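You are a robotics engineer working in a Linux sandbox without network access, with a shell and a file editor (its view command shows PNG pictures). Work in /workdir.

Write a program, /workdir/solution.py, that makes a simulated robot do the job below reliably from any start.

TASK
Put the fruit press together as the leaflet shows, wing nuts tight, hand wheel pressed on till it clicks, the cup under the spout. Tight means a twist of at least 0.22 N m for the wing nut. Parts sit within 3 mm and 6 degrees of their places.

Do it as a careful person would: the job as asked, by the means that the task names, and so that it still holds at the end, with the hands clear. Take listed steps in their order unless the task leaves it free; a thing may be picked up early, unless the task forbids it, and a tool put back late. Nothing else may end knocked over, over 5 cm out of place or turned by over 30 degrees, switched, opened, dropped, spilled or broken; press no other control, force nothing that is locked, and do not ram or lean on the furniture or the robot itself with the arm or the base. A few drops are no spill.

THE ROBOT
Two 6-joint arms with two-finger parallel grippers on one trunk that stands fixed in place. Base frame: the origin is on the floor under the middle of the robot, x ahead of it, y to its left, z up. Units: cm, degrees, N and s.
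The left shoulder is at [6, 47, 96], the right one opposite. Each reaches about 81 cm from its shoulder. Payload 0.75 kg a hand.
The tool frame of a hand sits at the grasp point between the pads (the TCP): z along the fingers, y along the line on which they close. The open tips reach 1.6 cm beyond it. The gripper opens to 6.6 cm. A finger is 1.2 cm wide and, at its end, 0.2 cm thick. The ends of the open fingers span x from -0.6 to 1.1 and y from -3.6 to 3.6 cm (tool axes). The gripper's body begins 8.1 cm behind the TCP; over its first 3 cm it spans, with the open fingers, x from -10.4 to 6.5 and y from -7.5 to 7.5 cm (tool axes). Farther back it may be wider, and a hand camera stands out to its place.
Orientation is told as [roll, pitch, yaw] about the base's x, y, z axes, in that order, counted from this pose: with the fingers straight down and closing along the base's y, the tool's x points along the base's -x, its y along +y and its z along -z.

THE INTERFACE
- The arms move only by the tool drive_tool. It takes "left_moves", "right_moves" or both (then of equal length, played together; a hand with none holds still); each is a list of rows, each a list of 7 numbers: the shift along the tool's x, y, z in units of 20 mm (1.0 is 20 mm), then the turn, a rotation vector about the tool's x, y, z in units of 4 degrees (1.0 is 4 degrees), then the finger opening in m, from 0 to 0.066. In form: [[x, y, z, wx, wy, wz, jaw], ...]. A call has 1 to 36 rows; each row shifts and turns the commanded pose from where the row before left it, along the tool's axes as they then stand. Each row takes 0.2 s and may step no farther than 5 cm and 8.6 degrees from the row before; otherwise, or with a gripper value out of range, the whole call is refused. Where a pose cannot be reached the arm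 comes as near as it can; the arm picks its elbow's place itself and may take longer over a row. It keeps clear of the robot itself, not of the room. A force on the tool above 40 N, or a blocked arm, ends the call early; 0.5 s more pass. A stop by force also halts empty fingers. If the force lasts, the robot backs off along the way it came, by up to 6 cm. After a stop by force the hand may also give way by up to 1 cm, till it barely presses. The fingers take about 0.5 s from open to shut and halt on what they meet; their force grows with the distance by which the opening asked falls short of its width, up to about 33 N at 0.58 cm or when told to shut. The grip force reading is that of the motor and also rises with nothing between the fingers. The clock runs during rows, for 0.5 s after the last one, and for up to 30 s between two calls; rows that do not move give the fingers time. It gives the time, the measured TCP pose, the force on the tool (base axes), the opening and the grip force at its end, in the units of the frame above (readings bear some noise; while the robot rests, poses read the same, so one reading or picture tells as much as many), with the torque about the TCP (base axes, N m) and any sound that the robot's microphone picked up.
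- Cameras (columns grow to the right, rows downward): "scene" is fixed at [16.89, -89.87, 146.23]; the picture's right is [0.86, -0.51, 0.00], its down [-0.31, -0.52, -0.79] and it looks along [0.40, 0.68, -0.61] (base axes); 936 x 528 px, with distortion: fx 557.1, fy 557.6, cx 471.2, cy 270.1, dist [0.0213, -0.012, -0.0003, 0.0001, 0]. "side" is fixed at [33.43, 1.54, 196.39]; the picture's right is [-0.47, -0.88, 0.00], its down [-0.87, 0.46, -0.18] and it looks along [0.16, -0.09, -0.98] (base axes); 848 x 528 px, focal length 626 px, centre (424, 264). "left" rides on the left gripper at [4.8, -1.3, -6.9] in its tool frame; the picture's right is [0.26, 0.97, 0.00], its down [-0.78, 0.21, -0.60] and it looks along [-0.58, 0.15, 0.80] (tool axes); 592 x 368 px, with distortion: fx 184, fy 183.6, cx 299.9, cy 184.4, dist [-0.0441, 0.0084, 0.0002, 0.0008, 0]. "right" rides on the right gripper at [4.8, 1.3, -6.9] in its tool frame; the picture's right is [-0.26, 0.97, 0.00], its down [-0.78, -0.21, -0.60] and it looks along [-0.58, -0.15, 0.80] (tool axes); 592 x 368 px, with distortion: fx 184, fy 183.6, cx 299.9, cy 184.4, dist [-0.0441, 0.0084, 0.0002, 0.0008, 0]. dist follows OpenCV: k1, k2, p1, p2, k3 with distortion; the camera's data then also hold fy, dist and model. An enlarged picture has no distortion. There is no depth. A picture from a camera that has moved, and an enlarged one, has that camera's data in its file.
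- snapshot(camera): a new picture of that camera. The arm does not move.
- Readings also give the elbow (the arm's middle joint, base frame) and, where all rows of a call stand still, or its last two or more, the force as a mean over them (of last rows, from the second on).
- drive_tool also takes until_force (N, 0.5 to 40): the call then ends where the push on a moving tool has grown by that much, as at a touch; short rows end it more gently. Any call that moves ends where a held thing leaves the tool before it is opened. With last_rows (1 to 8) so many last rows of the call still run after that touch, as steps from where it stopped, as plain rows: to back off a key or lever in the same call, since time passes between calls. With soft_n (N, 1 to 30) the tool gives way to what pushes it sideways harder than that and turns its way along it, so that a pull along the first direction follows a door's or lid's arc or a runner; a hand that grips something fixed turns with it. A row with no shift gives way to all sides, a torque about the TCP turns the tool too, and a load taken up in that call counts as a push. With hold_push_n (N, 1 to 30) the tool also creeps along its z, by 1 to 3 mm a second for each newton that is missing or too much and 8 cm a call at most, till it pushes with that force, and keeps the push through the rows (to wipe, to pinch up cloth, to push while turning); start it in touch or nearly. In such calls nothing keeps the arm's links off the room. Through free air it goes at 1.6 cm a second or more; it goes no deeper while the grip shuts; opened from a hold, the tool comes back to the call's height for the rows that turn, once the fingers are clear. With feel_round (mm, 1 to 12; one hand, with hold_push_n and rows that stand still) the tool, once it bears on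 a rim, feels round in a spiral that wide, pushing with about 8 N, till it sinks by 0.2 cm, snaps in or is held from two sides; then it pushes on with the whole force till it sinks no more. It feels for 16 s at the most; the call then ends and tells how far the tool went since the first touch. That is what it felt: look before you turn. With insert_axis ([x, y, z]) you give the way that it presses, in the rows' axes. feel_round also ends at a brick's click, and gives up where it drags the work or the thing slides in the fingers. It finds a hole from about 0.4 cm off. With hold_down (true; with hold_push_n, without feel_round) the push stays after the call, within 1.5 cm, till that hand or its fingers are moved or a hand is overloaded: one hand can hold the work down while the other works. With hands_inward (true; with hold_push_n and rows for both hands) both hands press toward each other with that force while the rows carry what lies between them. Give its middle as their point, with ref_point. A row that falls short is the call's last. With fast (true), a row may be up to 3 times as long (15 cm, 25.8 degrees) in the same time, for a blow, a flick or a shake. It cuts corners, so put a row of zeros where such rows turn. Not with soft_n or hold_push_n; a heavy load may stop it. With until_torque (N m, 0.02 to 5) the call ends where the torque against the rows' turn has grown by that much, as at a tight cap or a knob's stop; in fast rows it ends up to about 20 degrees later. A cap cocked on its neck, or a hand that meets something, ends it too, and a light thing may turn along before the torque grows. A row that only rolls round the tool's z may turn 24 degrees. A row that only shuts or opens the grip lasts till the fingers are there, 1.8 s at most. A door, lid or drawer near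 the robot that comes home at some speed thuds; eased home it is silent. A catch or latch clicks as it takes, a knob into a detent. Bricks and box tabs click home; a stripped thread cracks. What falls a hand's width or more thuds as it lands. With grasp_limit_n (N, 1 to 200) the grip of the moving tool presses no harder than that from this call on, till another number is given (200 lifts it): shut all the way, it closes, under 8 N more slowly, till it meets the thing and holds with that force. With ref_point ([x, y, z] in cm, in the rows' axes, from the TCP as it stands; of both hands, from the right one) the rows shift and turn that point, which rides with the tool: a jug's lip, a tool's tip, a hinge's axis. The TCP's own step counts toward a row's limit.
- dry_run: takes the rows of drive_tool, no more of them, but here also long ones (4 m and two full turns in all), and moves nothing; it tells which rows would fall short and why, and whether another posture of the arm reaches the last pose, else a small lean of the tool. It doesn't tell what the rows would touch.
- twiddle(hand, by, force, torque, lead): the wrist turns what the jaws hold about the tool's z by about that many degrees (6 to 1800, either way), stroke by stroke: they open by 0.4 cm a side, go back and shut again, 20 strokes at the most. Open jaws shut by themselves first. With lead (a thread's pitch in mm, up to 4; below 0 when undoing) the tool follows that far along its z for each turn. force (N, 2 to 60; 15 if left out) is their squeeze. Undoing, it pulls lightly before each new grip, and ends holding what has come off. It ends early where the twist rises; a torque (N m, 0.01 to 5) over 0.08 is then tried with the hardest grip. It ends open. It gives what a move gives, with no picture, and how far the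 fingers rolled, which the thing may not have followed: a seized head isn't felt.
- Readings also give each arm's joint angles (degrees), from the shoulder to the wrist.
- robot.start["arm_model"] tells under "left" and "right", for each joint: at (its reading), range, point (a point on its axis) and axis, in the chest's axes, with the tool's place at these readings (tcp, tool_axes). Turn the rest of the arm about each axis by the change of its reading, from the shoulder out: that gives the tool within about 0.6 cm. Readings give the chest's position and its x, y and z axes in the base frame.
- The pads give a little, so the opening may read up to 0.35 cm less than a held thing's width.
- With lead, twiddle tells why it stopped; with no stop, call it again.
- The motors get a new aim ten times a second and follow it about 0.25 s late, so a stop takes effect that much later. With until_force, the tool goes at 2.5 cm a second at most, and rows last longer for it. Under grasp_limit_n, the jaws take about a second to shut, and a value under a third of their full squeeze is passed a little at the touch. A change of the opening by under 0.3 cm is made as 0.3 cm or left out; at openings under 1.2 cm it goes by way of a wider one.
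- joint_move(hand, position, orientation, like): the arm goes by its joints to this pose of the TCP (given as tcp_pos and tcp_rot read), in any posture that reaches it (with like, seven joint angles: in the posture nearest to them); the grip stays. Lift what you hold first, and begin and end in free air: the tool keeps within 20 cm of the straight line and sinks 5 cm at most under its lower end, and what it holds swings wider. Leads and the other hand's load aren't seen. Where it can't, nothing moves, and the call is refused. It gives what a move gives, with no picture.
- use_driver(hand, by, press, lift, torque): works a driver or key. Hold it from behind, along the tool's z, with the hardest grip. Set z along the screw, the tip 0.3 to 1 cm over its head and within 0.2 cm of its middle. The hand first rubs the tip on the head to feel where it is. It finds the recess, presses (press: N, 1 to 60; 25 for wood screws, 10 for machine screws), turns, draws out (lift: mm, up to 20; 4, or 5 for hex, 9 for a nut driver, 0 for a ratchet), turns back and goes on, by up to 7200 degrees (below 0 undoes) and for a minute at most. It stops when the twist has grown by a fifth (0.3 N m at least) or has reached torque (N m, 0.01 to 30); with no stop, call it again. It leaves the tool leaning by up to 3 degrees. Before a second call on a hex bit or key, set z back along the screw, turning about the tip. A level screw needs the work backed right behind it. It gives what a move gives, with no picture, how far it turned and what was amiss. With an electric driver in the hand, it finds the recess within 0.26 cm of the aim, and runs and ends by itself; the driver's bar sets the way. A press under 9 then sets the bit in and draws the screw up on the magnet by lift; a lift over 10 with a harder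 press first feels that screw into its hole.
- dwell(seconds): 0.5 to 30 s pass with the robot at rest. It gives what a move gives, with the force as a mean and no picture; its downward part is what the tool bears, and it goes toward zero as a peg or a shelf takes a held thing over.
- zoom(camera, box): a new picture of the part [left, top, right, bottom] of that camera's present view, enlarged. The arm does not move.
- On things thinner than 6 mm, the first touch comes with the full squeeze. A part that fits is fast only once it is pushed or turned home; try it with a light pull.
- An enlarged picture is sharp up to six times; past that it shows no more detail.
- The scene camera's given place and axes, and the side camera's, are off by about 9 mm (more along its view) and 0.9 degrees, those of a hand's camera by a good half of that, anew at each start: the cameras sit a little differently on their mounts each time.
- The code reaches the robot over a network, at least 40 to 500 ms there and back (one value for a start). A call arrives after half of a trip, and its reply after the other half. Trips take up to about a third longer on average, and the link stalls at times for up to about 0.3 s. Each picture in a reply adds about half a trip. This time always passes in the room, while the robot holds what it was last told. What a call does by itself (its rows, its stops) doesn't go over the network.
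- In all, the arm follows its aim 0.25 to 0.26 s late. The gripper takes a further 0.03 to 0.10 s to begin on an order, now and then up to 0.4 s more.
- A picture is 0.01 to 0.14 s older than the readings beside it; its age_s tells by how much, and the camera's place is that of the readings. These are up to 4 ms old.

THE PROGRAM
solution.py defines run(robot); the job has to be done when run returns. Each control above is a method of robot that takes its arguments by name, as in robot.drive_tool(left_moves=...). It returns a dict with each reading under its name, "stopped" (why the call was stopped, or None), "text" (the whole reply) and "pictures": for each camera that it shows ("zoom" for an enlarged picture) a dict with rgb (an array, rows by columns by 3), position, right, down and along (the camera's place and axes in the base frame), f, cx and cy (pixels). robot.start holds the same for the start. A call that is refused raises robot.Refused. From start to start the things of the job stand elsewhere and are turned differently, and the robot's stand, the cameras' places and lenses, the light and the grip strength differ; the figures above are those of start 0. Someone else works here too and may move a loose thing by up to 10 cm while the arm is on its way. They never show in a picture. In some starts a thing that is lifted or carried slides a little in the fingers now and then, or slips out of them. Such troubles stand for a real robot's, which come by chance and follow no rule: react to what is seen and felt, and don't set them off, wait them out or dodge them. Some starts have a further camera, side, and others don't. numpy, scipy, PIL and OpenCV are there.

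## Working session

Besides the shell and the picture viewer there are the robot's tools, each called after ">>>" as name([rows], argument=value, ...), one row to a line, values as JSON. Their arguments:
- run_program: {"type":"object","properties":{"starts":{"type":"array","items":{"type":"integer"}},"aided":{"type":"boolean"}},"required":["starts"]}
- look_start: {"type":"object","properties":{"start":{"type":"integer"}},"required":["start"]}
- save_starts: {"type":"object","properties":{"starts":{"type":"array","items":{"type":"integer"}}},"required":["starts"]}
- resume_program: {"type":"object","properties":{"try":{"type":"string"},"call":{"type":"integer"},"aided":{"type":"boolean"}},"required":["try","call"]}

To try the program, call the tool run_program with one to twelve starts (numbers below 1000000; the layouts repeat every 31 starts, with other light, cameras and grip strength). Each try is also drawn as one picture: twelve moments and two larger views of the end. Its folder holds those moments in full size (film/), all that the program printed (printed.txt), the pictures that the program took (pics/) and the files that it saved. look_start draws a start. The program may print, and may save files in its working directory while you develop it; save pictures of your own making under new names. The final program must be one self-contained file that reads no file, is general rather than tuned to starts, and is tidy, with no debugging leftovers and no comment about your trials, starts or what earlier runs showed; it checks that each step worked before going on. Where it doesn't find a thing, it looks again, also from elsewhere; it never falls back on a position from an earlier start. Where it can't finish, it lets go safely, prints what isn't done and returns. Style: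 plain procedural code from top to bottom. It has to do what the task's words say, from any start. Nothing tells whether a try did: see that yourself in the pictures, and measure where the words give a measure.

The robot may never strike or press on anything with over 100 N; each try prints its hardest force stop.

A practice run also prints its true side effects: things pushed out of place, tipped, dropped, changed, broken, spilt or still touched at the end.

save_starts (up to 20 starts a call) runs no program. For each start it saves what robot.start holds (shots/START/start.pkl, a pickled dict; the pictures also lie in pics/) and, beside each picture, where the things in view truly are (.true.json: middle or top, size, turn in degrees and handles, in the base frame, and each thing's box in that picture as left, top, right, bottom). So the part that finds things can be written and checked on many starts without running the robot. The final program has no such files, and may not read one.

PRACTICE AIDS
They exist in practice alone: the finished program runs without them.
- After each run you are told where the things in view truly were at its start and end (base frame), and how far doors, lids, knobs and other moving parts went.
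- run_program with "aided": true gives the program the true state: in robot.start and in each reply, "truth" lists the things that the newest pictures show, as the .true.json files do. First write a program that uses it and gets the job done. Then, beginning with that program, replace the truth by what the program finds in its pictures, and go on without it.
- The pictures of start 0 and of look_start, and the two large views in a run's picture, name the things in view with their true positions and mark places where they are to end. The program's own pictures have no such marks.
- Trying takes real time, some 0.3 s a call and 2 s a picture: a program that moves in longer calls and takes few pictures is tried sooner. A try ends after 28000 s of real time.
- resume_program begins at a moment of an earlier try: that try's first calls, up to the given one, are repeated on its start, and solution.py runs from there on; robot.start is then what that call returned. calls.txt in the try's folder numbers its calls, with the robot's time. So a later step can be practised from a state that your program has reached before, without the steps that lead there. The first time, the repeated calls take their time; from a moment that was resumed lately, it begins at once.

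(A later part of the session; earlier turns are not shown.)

```bash
cd /workdir/dev; cat src/j_look.py src/g_search.py src/e_state.py
```

```text
# ---------------------------------------------------------------- looking

OUTLOOKS = np.array([[10.0, -19, 102, 0, 107, -48], [17, -1, 87, 0, 107, -58], [56, 10, 58, 0, 91, 21], [50, -12, 89, 0, 79, 11]])
WEDGED = [(0, 0, 0), (0.6, -9, 0), (1.0, -12.5, 0), (1.15, -16, 0), (1.3, -20, 0), (0.6, 9, 0), (1.0, 13, 0), (1.0, 0, 8.5), (1.0, 0, -8.5)]
IN_GROOVE = [(0, 0, 0), (0.1, 9, 0), (0.1, -9, 0)]
SLIPS = [pose(turns(1, turn), [x, 0, z]) for turn in range(-30, 31, 10) for x, z in ((0, 0), (0.8, 0), (-0.8, 0), (0, 0.8), (0, -0.8))]
SHIFTING = np.array([0.5, 0.5, 0.1, 1, 1, 6])
LOOSE_PARTS = [YOKE, WHEEL, HOOP, STRAINER, CUP, NUT, NUT, SLEEVE, SLEEVE]


def take_view(camera, points=None):
    """A new picture, enlarged round the points if there are any."""
    if points is None:
        picture = world.robot.snapshot(camera=camera.name)['pictures'][camera.name]
    else:
        size = camera.lens.size
        uv = np.clip(project(camera.lens, apply(inverse(place(camera)), points)), 0, size)
        extent = size * np.clip(np.max(np.ptp(uv, axis=0) / size), 1 / 6, 1)
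        corner = np.clip((uv.min(0) + uv.max(0) - extent) / 2, 0, size - extent)
        picture = world.robot.zoom(camera=camera.name, box=np.r_[corner, corner + extent].round().tolist())['pictures']['zoom']
    world.P[camera.slot, camera.slot] += np.diag(np.repeat([0.004, 0.015] if camera.hand else [0.01, 0.003], 3) ** 2)
    return make_view(camera, picture)


def fit(thing, view, least=0.45):
    """Measure the thing and believe the result if its edges agree; None if the view does not show it."""
    found = measure(thing, view)
    if found and found.count > 30:
        if found.quality > least and found.surprise < 7:
            believe(found)
            return True
        return False


def ball(centre, radius):
    return centre + radius * np.vstack([np.eye(3), -np.eye(3)])


def outline(kind, T, margin=1.15):
    return apply(T, kind.middle + (kind.skin[::7] - kind.middle) * margin)


def shows(camera, thing, stance=None):
    """How many of the thing's marks the camera sees, counted up to a hundred."""
    return len(visible_marks(thing, camera, camera.lens, stance or present_stance(), 100)[0])


def agreement(thing, T, views, sigma=STANDING):
    """How well the thing's edges agree with the views if it lies at about T."""
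    before = thing.T, world.x.copy(), world.P.copy()
    reseat(thing, T, sigma)
    fits = [found for found in (measure(thing, view) for view in views) if found and found.count > 30]
    thing.T, world.x, world.P = before
    return np.average([found.quality for found in fits], weights=[found.scale for found in fits]) if fits else 0


def nut_poses(T):
    """A lying nut rolls onto one wing or the other, and a standing one spins."""
    if abs(wrap(lean(T), 180)) < 20:
        return [T @ at(yaw=a) for a in range(0, 180, 20)], [0.1, 0.1, 0.15, 1, 1, 8]
    ground = at(*T[:2, 3], TABLE, heading(T[:3, 2]) + 90) @ at(y=-0.9)
    return [nearest_alike(NUT, ground @ rest, T) for rest in NUT.rests[:4]], [0.25, 0.25, 0.02, 0.1, 0.1, 6]


def stave_poses(T):
    """A stave in a pocket or a rack stands upright on the floor, or leans wedged between the walls."""
    sockets = [(place(world.base) @ pocket(k), WEDGED) for k in range(10)]
    for rack in [place(thing) for thing in world.things if thing.kind is RACK]:
        sockets.append((rack @ at(np.clip(apply(inverse(rack) @ T, STAVE.middle)[0], -12, 12), 0, RACK_FLOOR), IN_GROOVE))
    poses = [nearest_alike(STAVE, socket @ pose(rot([x, y, 0]), Z * rise), T) for socket, ways in sockets
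             if norm(apply(socket, STAVE.middle) - apply(T, STAVE.middle)) < 2.2 for rise, x, y in ways]
    return poses, [0.1, 0.1, 0.12, 1.5, 1.5, 2]


def nearest_alike(kind, T, other):
    return max(T @ np.array(kind.alike), key=lambda same: np.sum((same * other)[:3, :3]))


def reconsider(thing, views):
    """Of the poses that a part may have taken unseen, go on with the one that fits best."""
    T = place(thing)
    poses, sigma = nut_poses(T) if thing.kind is NUT else stave_poses(T)
    scores = [agreement(thing, other, views, sigma) for other in poses]
    scores[:1] = [score + 0.04 * (thing.kind is STAVE) for score in scores[:1]]
    if poses and norm(gap(T, poses[np.argmax(scores)]) * [0, 0, 8, 1, 1, 1]) > (10 if thing.kind is NUT else 5):
        reseat(thing, poses[np.argmax(scores)], sigma)


def regain(thing, views):
    """A held part may have pivoted between the pads and slid along them. Go on with the pose that the views together bear out best."""
    T, start, outcomes = own_pose(thing), (thing.T, world.x, world.P), []
    for slip in [None] + SLIPS:
        thing.T, world.x, world.P = [value.copy() for value in start]
        score, verdicts = 0.1 * len(views) ** 0.5, []
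        if slip is not None:
            reseat(thing, at(PAD_X_OFFSET, 0, 0.8) @ slip @ at(-PAD_X_OFFSET, 0, -0.8) @ T, np.zeros(6), thing.hand)
            doubt(thing, [0.35, 0.08, 0.35, 1.2, 5, 1.2])
            score = -0.03 * norm(gap(np.eye(4), slip) * [1, 1, 1, 0.1, 0.1, 0.1])
        for view in views:
            found = measure(thing, view)
            if found and found.count > 30:
                score += min(found.count / 120, 1) * (found.quality - 0.25)
                verdicts.append(found.quality > 0.48)
                if verdicts[-1]:
                    believe(found)
        outcomes.append((score, verdicts, thing.T, world.x, world.P))
    _, verdicts, thing.T, world.x, world.P = max(outcomes, key=lambda outcome: outcome[0])
    return verdicts


def views_of(thing, landmarks, points, cameras):
    """Pictures from those of the cameras that show the thing, with the landmarks in them measured."""
    views = [take_view(camera, points) for camera in cameras if shows(camera, thing) > 35]
    for view in views:
        for landmark in landmarks:
            fit(landmark, view)
    return views


def look(thing, landmarks, points, cameras, play=SHIFTING):
    """Measure the thing and the landmarks round the points, allowing a loose thing that play if it does not fit at once.
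    Tells whether it is there, or None if no camera sees its place."""
    views = views_of(thing, landmarks, points, cameras)
    if thing.kind in (NUT, STAVE) and not thing.hand:
        reconsider(thing, views)
    before = world.x, world.P.copy()
    verdicts = [fit(thing, view) for view in views]
    if thing.hand and False in verdicts:
        world.x, world.P = before
        views += views_of(thing, landmarks, points, [camera for camera in world.cameras if camera not in cameras])
        verdicts = regain(thing, sorted(views, key=lambda view: -view.lens.f[0] / norm(place(view.camera)[:3, 3] - place(thing)[:3, 3])))
    elif verdicts.count(False) > verdicts.count(True):
        doubt(thing, play)
        verdicts = [fit(thing, view, 0.52) for view in views]
    return verdicts.count(True) >= verdicts.count(False) if any(verdict is not None for verdict in verdicts) else None


def fixed_cameras():
    return [camera for camera in world.cameras if not camera.hand]


def sees(camera, points, stance=None, but=None):
    """The share of the points that lie in the camera's open view."""
    return np.mean(in_sight(camera, points, stance or present_stance(), but))


def watch(arm, points, but=None, across=np.zeros(3)):
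    """Take the hand to where its camera has the points in open view, if possible looking across that direction."""
    centre, size = points.mean(0), norm(points - points.mean(0)).max()
    azimuth, dip, roll, far = [g.ravel() for g in np.meshgrid(range(0, 360, 20), (10, 25, 40, 55, 70, 85), range(0, 360, 45), (15, 23, 34))]
    sight = turns(2, azimuth) @ turns(1, 90 + dip)
    R = sight @ turns(2, roll) @ turns(1, 18)
    Q = joints_for(arm, pose(R, centre - sight[:, :, 2] * (far + size)[:, None] - R @ arm.camera.T[:3, 3]))
    costs = strain(arm, Q) + norm(Q - arm.q) / 150 + far / 12 + 4 * (sight[:, :, 2] @ across) ** 2 + (not across.any()) * (85 - dip) / 40
    mate = other_arm(arm)
    others, mates, best = hindrances(arm), scenery(arm_shapes(mate, true_joints(mate), mate.opening)), (np.inf, None)
    for k in np.argsort(costs)[:300]:
        if costs[k] < best[0] and all(clearance(moving_shapes(arm, Q[k]), near, room + 1) > room for near, room in ((mates, 6.5), (others, 3.5))):
            seen = sees(arm.camera, points, {**present_stance(), arm.name: (Q[k] - world.x[arm.error], arm.opening)}, but)
            if seen > 0.4 and costs[k] + 8 * (1 - seen) < best[0]:
                best = costs[k] + 8 * (1 - seen), Q[k]
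    if best[1] is not None:
        travel(arm, best[1])
        rest(arm)
    return best[1] is not None


def free_arms(point):
    return sorted([arm for arm in world.arms if not arm.held], key=lambda arm: norm(point - arm.shoulder))


def find(thing, views, area=WORK_AREA, ways=(0,)):
    """Search the views for the thing and look closer at what may be it. If it is there, it joins the world's things."""
    kind, wary, others = thing.kind, len(ways) > 1, scenery(shapes_of(world.things))
    for T, score in search(kind, views, area, ways):
        if score < 0.35:
            break
        frame, spots = ball(apply(T, kind.middle), kind.radius + 2.5), apply(T, kind.spots)
        if not any(sees(camera, spots) > 0.7 for camera in world.cameras if camera.hand or not wary):
            any(watch(arm, spots) for arm in free_arms(T[:3, 3]))
        close = [take_view(camera, frame) for camera in world.cameras if sees(camera, spots) > 0.7] or views
        guesses = [search(kind, close, T[:2, 3] + [[-3, -3], [3, 3]], [way])[0] for way in ways]
        T, score = max(guesses, key=lambda guess: wary and guess[1] + 3 * agreement(thing, guess[0], close))
        before = world.x, world.P.copy()
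        reseat(thing, T, STANDING * np.array([0.3, 0.3, 1, 1, 1, 1]))
        world.things.append(thing)
        verdicts = [fit(thing, view, (0.6 if view.camera.hand else 0.5) if wary else 0.42) for view in close]
        if score > 0.55 and verdicts.count(True) >= max(verdicts.count(False), 1) and clearance(shapes_of([thing]), others, 0, -0.33) > -0.33:
            return True
        world.things.pop()
        world.x, world.P = before
    return False


def overview(move, turn=0):
    """Pictures of the whole table from the fixed cameras and from several postures of each free arm, turned that far at the shoulder."""
    views = [take_view(camera) for camera in fixed_cameras()]
    for arm in free_arms(np.zeros(3)):
        for q in (OUTLOOKS + [turn, 0, 0, 0, 0, 0]) * arm.mirror:
            move(arm, q)
            views.append(take_view(arm.camera))
            fit(arm.fingers, views[-1])
        move(arm, PARK)
    return views


def peer_round(thing, views, ways):
    """Look for the thing on those patches of the table that the views show least."""
    grid = np.array([(x, y, TABLE + 1) for x in np.arange(30, 82, 2.0) for y in np.arange(-58, 59, 2.0)])
    space = np.min([distance(m, apply(inverse(T), grid + Z * z)) for m, T in shapes_of(world.things) for z in (0, 4.4)], 0)
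    grid = grid[(space > 0.8) & (np.min([norm(grid - arm.shoulder) for arm in world.arms], 0) < 80)]
    need = np.exp(-sum(in_sight(view.camera, grid, view.stance) * 1.0 for view in views))
    close = norm(grid[:, None] - grid) < 5.5
    for _ in range(8):
        k = np.argmax(close @ need)
        patch, need = grid[close[k]], need * ~close[k]
        for arm in free_arms(grid[k]):
            if watch(arm, patch):
                if find(thing, [take_view(arm.camera, apply(at(*grid[k]), ring(9, 0)))], grid[k, :2] + [[-8, -8], [8, 8]], ways):
                    return True
                break
    return False


def locate(thing):
    """Find a lost thing: near where it was, then from other sides, then anywhere."""
    centre, ways = thing.T[:3, 3], range(len(thing.kind.rests))
    ground = at(*centre[:2], TABLE + 1)
    area, frame = centre[:2] + [[-14, -14], [14, 14]], apply(ground, ring(13 + thing.kind.radius / 2, 0))
    patch, views = apply(ground, ring(4, 0) + ring(10, 0)), []
    for arm in [None] + free_arms(centre) if centre.any() else []:
        if arm is None or watch(arm, patch):
            views += [take_view(camera, frame) for camera in world.cameras if sees(camera, patch) > 0.2]
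            if find(thing, views, area, ways):
                return True
    for arm in free_arms(centre):
        park(arm)
    views = overview(travel, world.random.uniform(-15, 0))
    return find(thing, views, WORK_AREA, ways) or peer_round(thing, views, ways)


def add_thing(kind, T, sigma):
    world.things.append(new_thing(kind, T, sigma))
    return world.things[-1]


def find_base(views):
    """Tells whether at least two of the views agree on where the press stands."""
    guesses = sorted([search(BASE, [view])[0] + (view,) for view in views], key=lambda guess: -guess[1])
    before = world.x, world.P.copy()
    world.base = add_thing(BASE, guesses[0][0], [6, 6, 0.02, 0.1, 0.1, 8])
    if sum(bool(fit(world.base, view, 0.4)) for _, _, view in guesses) >= 2:
        return True
    world.things.pop()
    world.x, world.P = before
    return False


def survey():
    """Look over the table from all sides and find the press and its parts."""
    for arm in world.arms:
        swing_to(arm, (arm.q + PARK) / 2)
        swing_to(arm, PARK)
    for turn in (0, -8, -16):
        views = overview(swing_to, turn)
        if find_base(views):
            break
    else:
        raise Setback('the press was not found')
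    behind_press = place(world.base)[:2, 3] + [[12, -25], [32, 25]]
    add_thing(LEAFLET, search(LEAFLET, views, behind_press)[0][0], STANDING)
    for kind in [FULL_RACK] * 2 + LOOSE_PARTS:
        thing = new_thing(kind, np.eye(4), STANDING)
        if find(thing, views):
            for view in views if kind is not NUT else []:
                fit(thing, view, 0.5)
            if kind is FULL_RACK:
                thing.kind = RACK
                for slot in RACK_SLOTS:
                    add_thing(STAVE, place(thing) @ slot, [0.3, 0.3, 0.03, 1, 1, 2])
        else:
            world.lost.append(thing)
    for thing in list(world.lost):
        if peer_round(thing, views, (0,)):
            world.lost.remove(thing)
        else:
            reseat(thing, np.eye(4), STANDING)


# ---------------------------------------------------------------- finding things on the table

COLOURS = {'green': ([-1.1, -0.9, -0.15], [0.6, 0.3, 0.2]), 'slate': ([-1.0, -0.5, -0.5], [0.4, 0.15, 0.15]),
           'red': ([-0.3, 1.0, -0.25], [0.5, 0.4, 0.2]), 'brass': ([-0.4, 0.0, 0.7], [0.6, 0.2, 0.3]),
           'oak': ([-0.6, 0.3, 0.36], [0.4, 0.15, 0.25]), 'pale': ([0.35, -0.27, -0.32], [0.4, 0.1, 0.1]),
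           'enamel': ([-0.2, -0.25, -0.3], [0.6, 0.1, 0.12])}
WORK_AREA = np.array([[22.0, -70.0], [92.0, 72.0]])
CELL = 6


def open_sight(view, height):
    """Where, on a coarse grid of the picture, the camera sees down to that height, and the points it sees there."""
    C, lens = place(view.camera, view.stance), view.lens
    uv = np.stack(np.meshgrid(*[np.arange(0, n, CELL, dtype=float) for n in lens.size]), -1)
    xy = (uv - lens.centre) / lens.f
    for _ in range(3):
        xy += (uv - project(lens, np.dstack([xy, np.ones(xy.shape[:2])]))) / lens.f
    rays = np.dstack([xy, np.ones(xy.shape[:2])]) @ C[:3, :3].T
    points = C[:3, 3] + rays * (height - C[2, 3]) / np.minimum(rays[..., 2:], -1e-3)
    sight = np.all((points[..., :2] > WORK_AREA[0] - 10) & (points[..., :2] < WORK_AREA[1] + 10), -1)
    sight[sight] = ~hidden_by(screens(view.camera, view.stance), C[:3, 3], points[sight])
    return sight, points


def likeness(view, colour, level):
    """How near each pixel comes to the colour, which is told against that of the table."""
    if 'table' not in view.maps:
        sight, points = open_sight(view, TABLE)
        sight &= (np.abs(points[..., 0] - 58) < 20) & (np.abs(points[..., 1]) < 55)
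        view.maps['table'] = np.median(view.image[::CELL, ::CELL][sight], 0) if sight.sum() > 150 else table_colour(view.camera)
        view.camera.tables.append(view.maps['table'])
    if (colour, level) not in view.maps:
        mean, spread = np.array(COLOURS[colour], np.float32)
        view.maps[colour, level] = cv2.pyrDown(likeness(view, colour, level - 1)) if level else np.exp(
            -0.5 * np.sum(((view.image - np.float32(view.maps['table']) - mean) / spread) ** 2, -1))
    return view.maps[colour, level]


def evidence(kind, tries, views, sights, blur, marks):
    """How well the kind's colour and edges show at each of the poses tried, over all views that see it."""
    total, weight = np.zeros(len(tries)), np.full(len(tries), 0.6)
    for view, sight in zip(views, sights):
        T = inverse(place(view.camera, view.stance)) @ tries
        k = np.nonzero(sample(cv2.dilate(sight, np.ones((9, 9))), project(view.lens, T[None, :, :3, 3]) / CELL)[0])[0]
        if not len(k):
            continue
        R, t = np.swapaxes(T[k, :3, :3], 1, 2), T[k, None, :3, 3]
        level = int(np.clip(np.log2(blur * view.lens.f[0] / max(np.median(t[..., 2]), 5)), 0, 4))
        uv, halo = project(view.lens, kind.spots @ R + t), project(view.lens, kind.halo @ R + t)
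        seen, like = sample(sight, uv / CELL), likeness(view, kind.colour, level)
        score = np.mean(seen * (sample(like, uv / 2 ** level) - sample(like, halo / 2 ** level).mean(1, keepdims=True)), 1)
        if marks:
            points = seen_from(kind.marks[:marks], -np.einsum('kij,kj->ki', R, t[:, 0])) @ R + t
            uv = project(view.lens, points)
            along = unit(project(view.lens, points + 0.05 * kind.marks[:marks, 3:6] @ R) - uv)
            score += 2 * seen.mean(1) * grain_match(view, level, uv, along).mean(1)
        total[k] += score
        weight[k] += seen.mean(1)
    for thing in world.things:
        if thing.kind is kind:
            total[distance(kind, apply(inverse(place(thing)), tries[:, :3, :3] @ kind.middle + tries[:, :3, 3])) < 0.9] = 0
    return total / weight


def laid(kind, states):
    """Poses on the table, or in a rack, for rows of x, y, yaw and the number of the way to lie."""
    places = pose(turns(2, states[:, 2]), np.c_[states[:, :2], np.full(len(states), TABLE)])
    poses = places @ np.array(kind.rests)[states[:, 3].astype(int)]
    for rack in shapes_of(world.things) if kind is STAVE else []:
        x, y, _ = apply(inverse(rack[1]), places[:, :3, 3]).T
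        racked = (np.abs(x) < 12) & (np.abs(y) < 3.4) & (states[:, 3] == 0) & (rack[0] is RACK)
        poses[racked] = rack[1] @ pose(turns(0, -3 * y[racked]), np.outer(x[racked], X) + Z * RACK_FLOOR)
    return poses


def search(kind, views, area=WORK_AREA, ways=(0,)):
    """The likeliest poses of the kind within the area, best first, each with its score."""
    height = TABLE + max(apply(kind.rests[0], kind.spots)[:, 2].mean() - 1, 0.1)
    sights = [open_sight(view, height)[0].astype(np.float32) for view in views]
    n = int(np.clip(np.prod(area[1] - area[0]) * 2, 4000, 20000))
    states = np.c_[world.random.uniform(*area, (n, 2)), world.random.uniform(-kind.swing, kind.swing, n), world.random.choice(ways, n)]
    scores = evidence(kind, laid(kind, states), views, sights, 0.7, 0)
    for keep, blur, turn in ((40, 1.0, 1), (24, 0.7, 0.4), (16, 0.5, 0.15), (10, 0.3, 0.08), (6, 0.15, 0.04), (6, 0.1, 0.02)):
        states = np.repeat(states[peaks(states, scores, keep)], 50, 0)
        change = world.random.normal(size=(len(states), 3)) * [blur, blur, turn * kind.swing * min(4 / kind.radius, 1) ** 0.5]
        change *= world.random.uniform(0, 1.3, (len(states), 1))
        change[::50] = 0
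        states[:, :3] += change
        scores = evidence(kind, laid(kind, states), views, sights, blur, 100 if kind.radius < 10 else 250)
    best = peaks(states, scores, 3, 3.5)
    return list(zip(laid(kind, states[best]), scores[best]))


def peaks(states, scores, count, apart=1.5):
    scores, best = scores.copy(), []
    while len(best) < count and scores.max() > -np.inf:
        best.append(scores.argmax())
        scores[(norm(states[:, :2] - states[best[-1], :2]) < apart) & (states[:, 3] == states[best[-1], 3])] = -np.inf
    return best


# ---------------------------------------------------------------- what is known of the room
# One Kalman filter holds the errors of the cameras' mounts, of the arms' readings and of every thing's pose.

world = Record()
JOINT_ERROR = [0.7, 0.7, 0.7, 2.0, 2.0, 2.0]
JOINT_SLACK = np.array([0.1, 0.16, 0.16, 0.45, 0.45, 0.45])
STANDING = [1.5, 1.5, 0.02, 0.1, 0.1, 8.0]


def reserve(sigma):
    slot = slice(len(world.x), len(world.x) + len(sigma))
    world.x = np.r_[world.x, np.zeros(len(sigma))]
    world.P = np.pad(world.P, (0, len(sigma)))
    world.P[slot, slot] = np.diag(np.square(sigma))
    return slot


def new_thing(kind, T, sigma, hand=None):
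    thing = Record(kind=kind, slot=reserve(np.zeros(6)), seated=False)
    reseat(thing, T, sigma, hand)
    return thing


def reseat(thing, T, sigma, hand=None):
    """Start the thing's estimate afresh; T and sigma are in the room's axes, or in the tool's of a hand."""
    thing.T, thing.hand = T, hand
    world.x[thing.slot] = world.P[thing.slot] = world.P[:, thing.slot] = 0
    world.P[thing.slot, thing.slot] = np.diag(np.square(sigma))


def tie(thing, carrier, T, sigma):
    """Start the thing's estimate afresh at the pose T on the carrier, off by sigma in the carrier's axes."""
    reseat(thing, place(carrier) @ T, np.zeros(6))
    J, own = sway(carrier, thing.T[:3, 3]), np.kron(np.eye(2), place(carrier)[:3, :3]) * sigma
    shared = J @ world.P
    world.P[thing.slot], world.P[:, thing.slot] = shared, shared.T
    world.P[thing.slot, thing.slot] = shared @ J.T + own @ own.T


def doubt(thing, sigma):
    """Widen the thing's estimate by nudges about its origin or, if it is held, about the TCP."""
    spread = about(np.eye(6), own_pose(thing)[:3, 3] * bool(thing.hand)) * sigma
    world.P[thing.slot, thing.slot] += spread @ spread.T


def lose(thing):
    """The thing is no longer where it was thought to be; it has to be looked for round there."""
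    reseat(thing, place(thing), STANDING)
    thing.seated = False
    world.things.remove(thing)
    world.lost.append(thing)
    for arm in world.arms:
        arm.held = None if arm.held is thing else arm.held


def true_joints(arm, stance=None):
    return (stance[arm.name][0] if stance else arm.q) + world.x[arm.error] + world.x[arm.slack]


def tool_pose(arm, stance=None):
    return shifted(forward(arm, true_joints(arm, stance)), world.x[arm.stand])


def own_pose(thing):
    return nudged(thing.T, world.x[thing.slot])


def place(thing, stance=None):
    return tool_pose(thing.hand, stance) @ own_pose(thing) if thing.hand else own_pose(thing)


def sway(thing, centre, stance=None):
    """How a point fixed to the thing is nudged by each number of the filter."""
    J = np.zeros((6, len(world.x)))
    own, carrier = np.eye(6), np.eye(4)
    if thing.hand:
        arm, carrier = thing.hand, tool_pose(thing.hand, stance)
        J[:, arm.error] = J[:, arm.slack] = about(jacobian(arm, true_joints(arm, stance)), centre - carrier[:3, 3])
        J[:3, arm.stand] = np.eye(3)
        own = np.kron(np.eye(2), carrier[:3, :3])
    J[:, thing.slot] = about(own, centre - apply(carrier, own_pose(thing)[:3, 3]))
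    return J


def about(nudges, lever):
    return np.vstack([nudges[:3] + np.radians(np.cross(nudges[3:].T, lever)).T, nudges[3:]])


def loosen(arm, travel):
    """The play in the joints is known less well the farther they have moved."""
    kept = np.exp(-(travel + 0.2 * travel.max()) / 60)
    world.x[arm.slack] *= kept
    world.P[arm.slack] *= kept[:, None]
    world.P[:, arm.slack] *= kept
    world.P[arm.slack, arm.slack] += np.diag(JOINT_SLACK ** 2 * (1 - kept ** 2))


def arm_shapes(arm, q, opening):
    upper, fore, tool = [shifted(T, world.x[arm.stand]) for T in links(arm, q)]
    return [(fingers(round(opening, 1)), tool), (PALM, tool), (MOUNT, tool), (LENS, tool), (FORE, fore), (UPPER, upper), (HOUSING, fore)]


def shapes_of(things, stance=None):
    return [(thing.kind, place(thing, stance)) for thing in things]


def camera_pose(picture):
    axes = np.array([picture['right'], picture['down'], picture['along']]).T
    return pose(Rotation.from_matrix(axes).as_matrix(), picture['position'])


def set_up(robot):
    start = robot.start
    world.robot, world.x, world.P = robot, np.zeros(0), np.zeros((0, 0))
    world.arms, world.cameras, world.things, world.lost, world.failures = [], [], [], [], []
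    world.random = np.random.default_rng(0)
    for name, side in (('right', 1), ('left', -1)):
        shoulder = np.add(start['chest position'], start['arm_model'][name]['point'][1])
        arm = Record(name=name, mirror=np.array([side, 1, 1, side, 1, side]), shoulder=shoulder, held=None, bias=np.zeros(6), astray=False,
                     error=reserve(JOINT_ERROR), slack=reserve(JOINT_SLACK), stand=reserve([0.25, 0.25, 0.25]))
        arm.q, arm.opening, arm.jaw = read_joints(arm, start), start[name + '_finger_gap'], 6.6
        arm.fingers = new_thing(None, np.eye(4), [0.03, 0.03, 0.03, 0.1, 0.1, 0.1], arm)
        world.arms.append(arm)
    for name, picture in start['pictures'].items():
        arm = next((arm for arm in world.arms if arm.name == name), None)
        if arm:
            mount = inverse(forward(arm, arm.q)) @ camera_pose(picture)
            camera = arm.camera = new_thing(None, mount, [0.35, 0.35, 0.35, 0.4, 0.4, 0.4], arm)
        else:
            camera = new_thing(None, camera_pose(picture), [0.8, 0.8, 0.8, 0.7, 0.7, 0.7])
        camera.name, camera.lens, camera.tables = name, lens_of(picture), []
        world.cameras.append(camera)


def lens_of(picture):
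    return Record(f=np.array([picture['f'], picture.get('fy', picture['f'])]), size=np.array(picture['rgb'].shape[1::-1]),
                  centre=np.array([picture['cx'], picture['cy']]) - 0.5, dist=picture.get('dist'))
```

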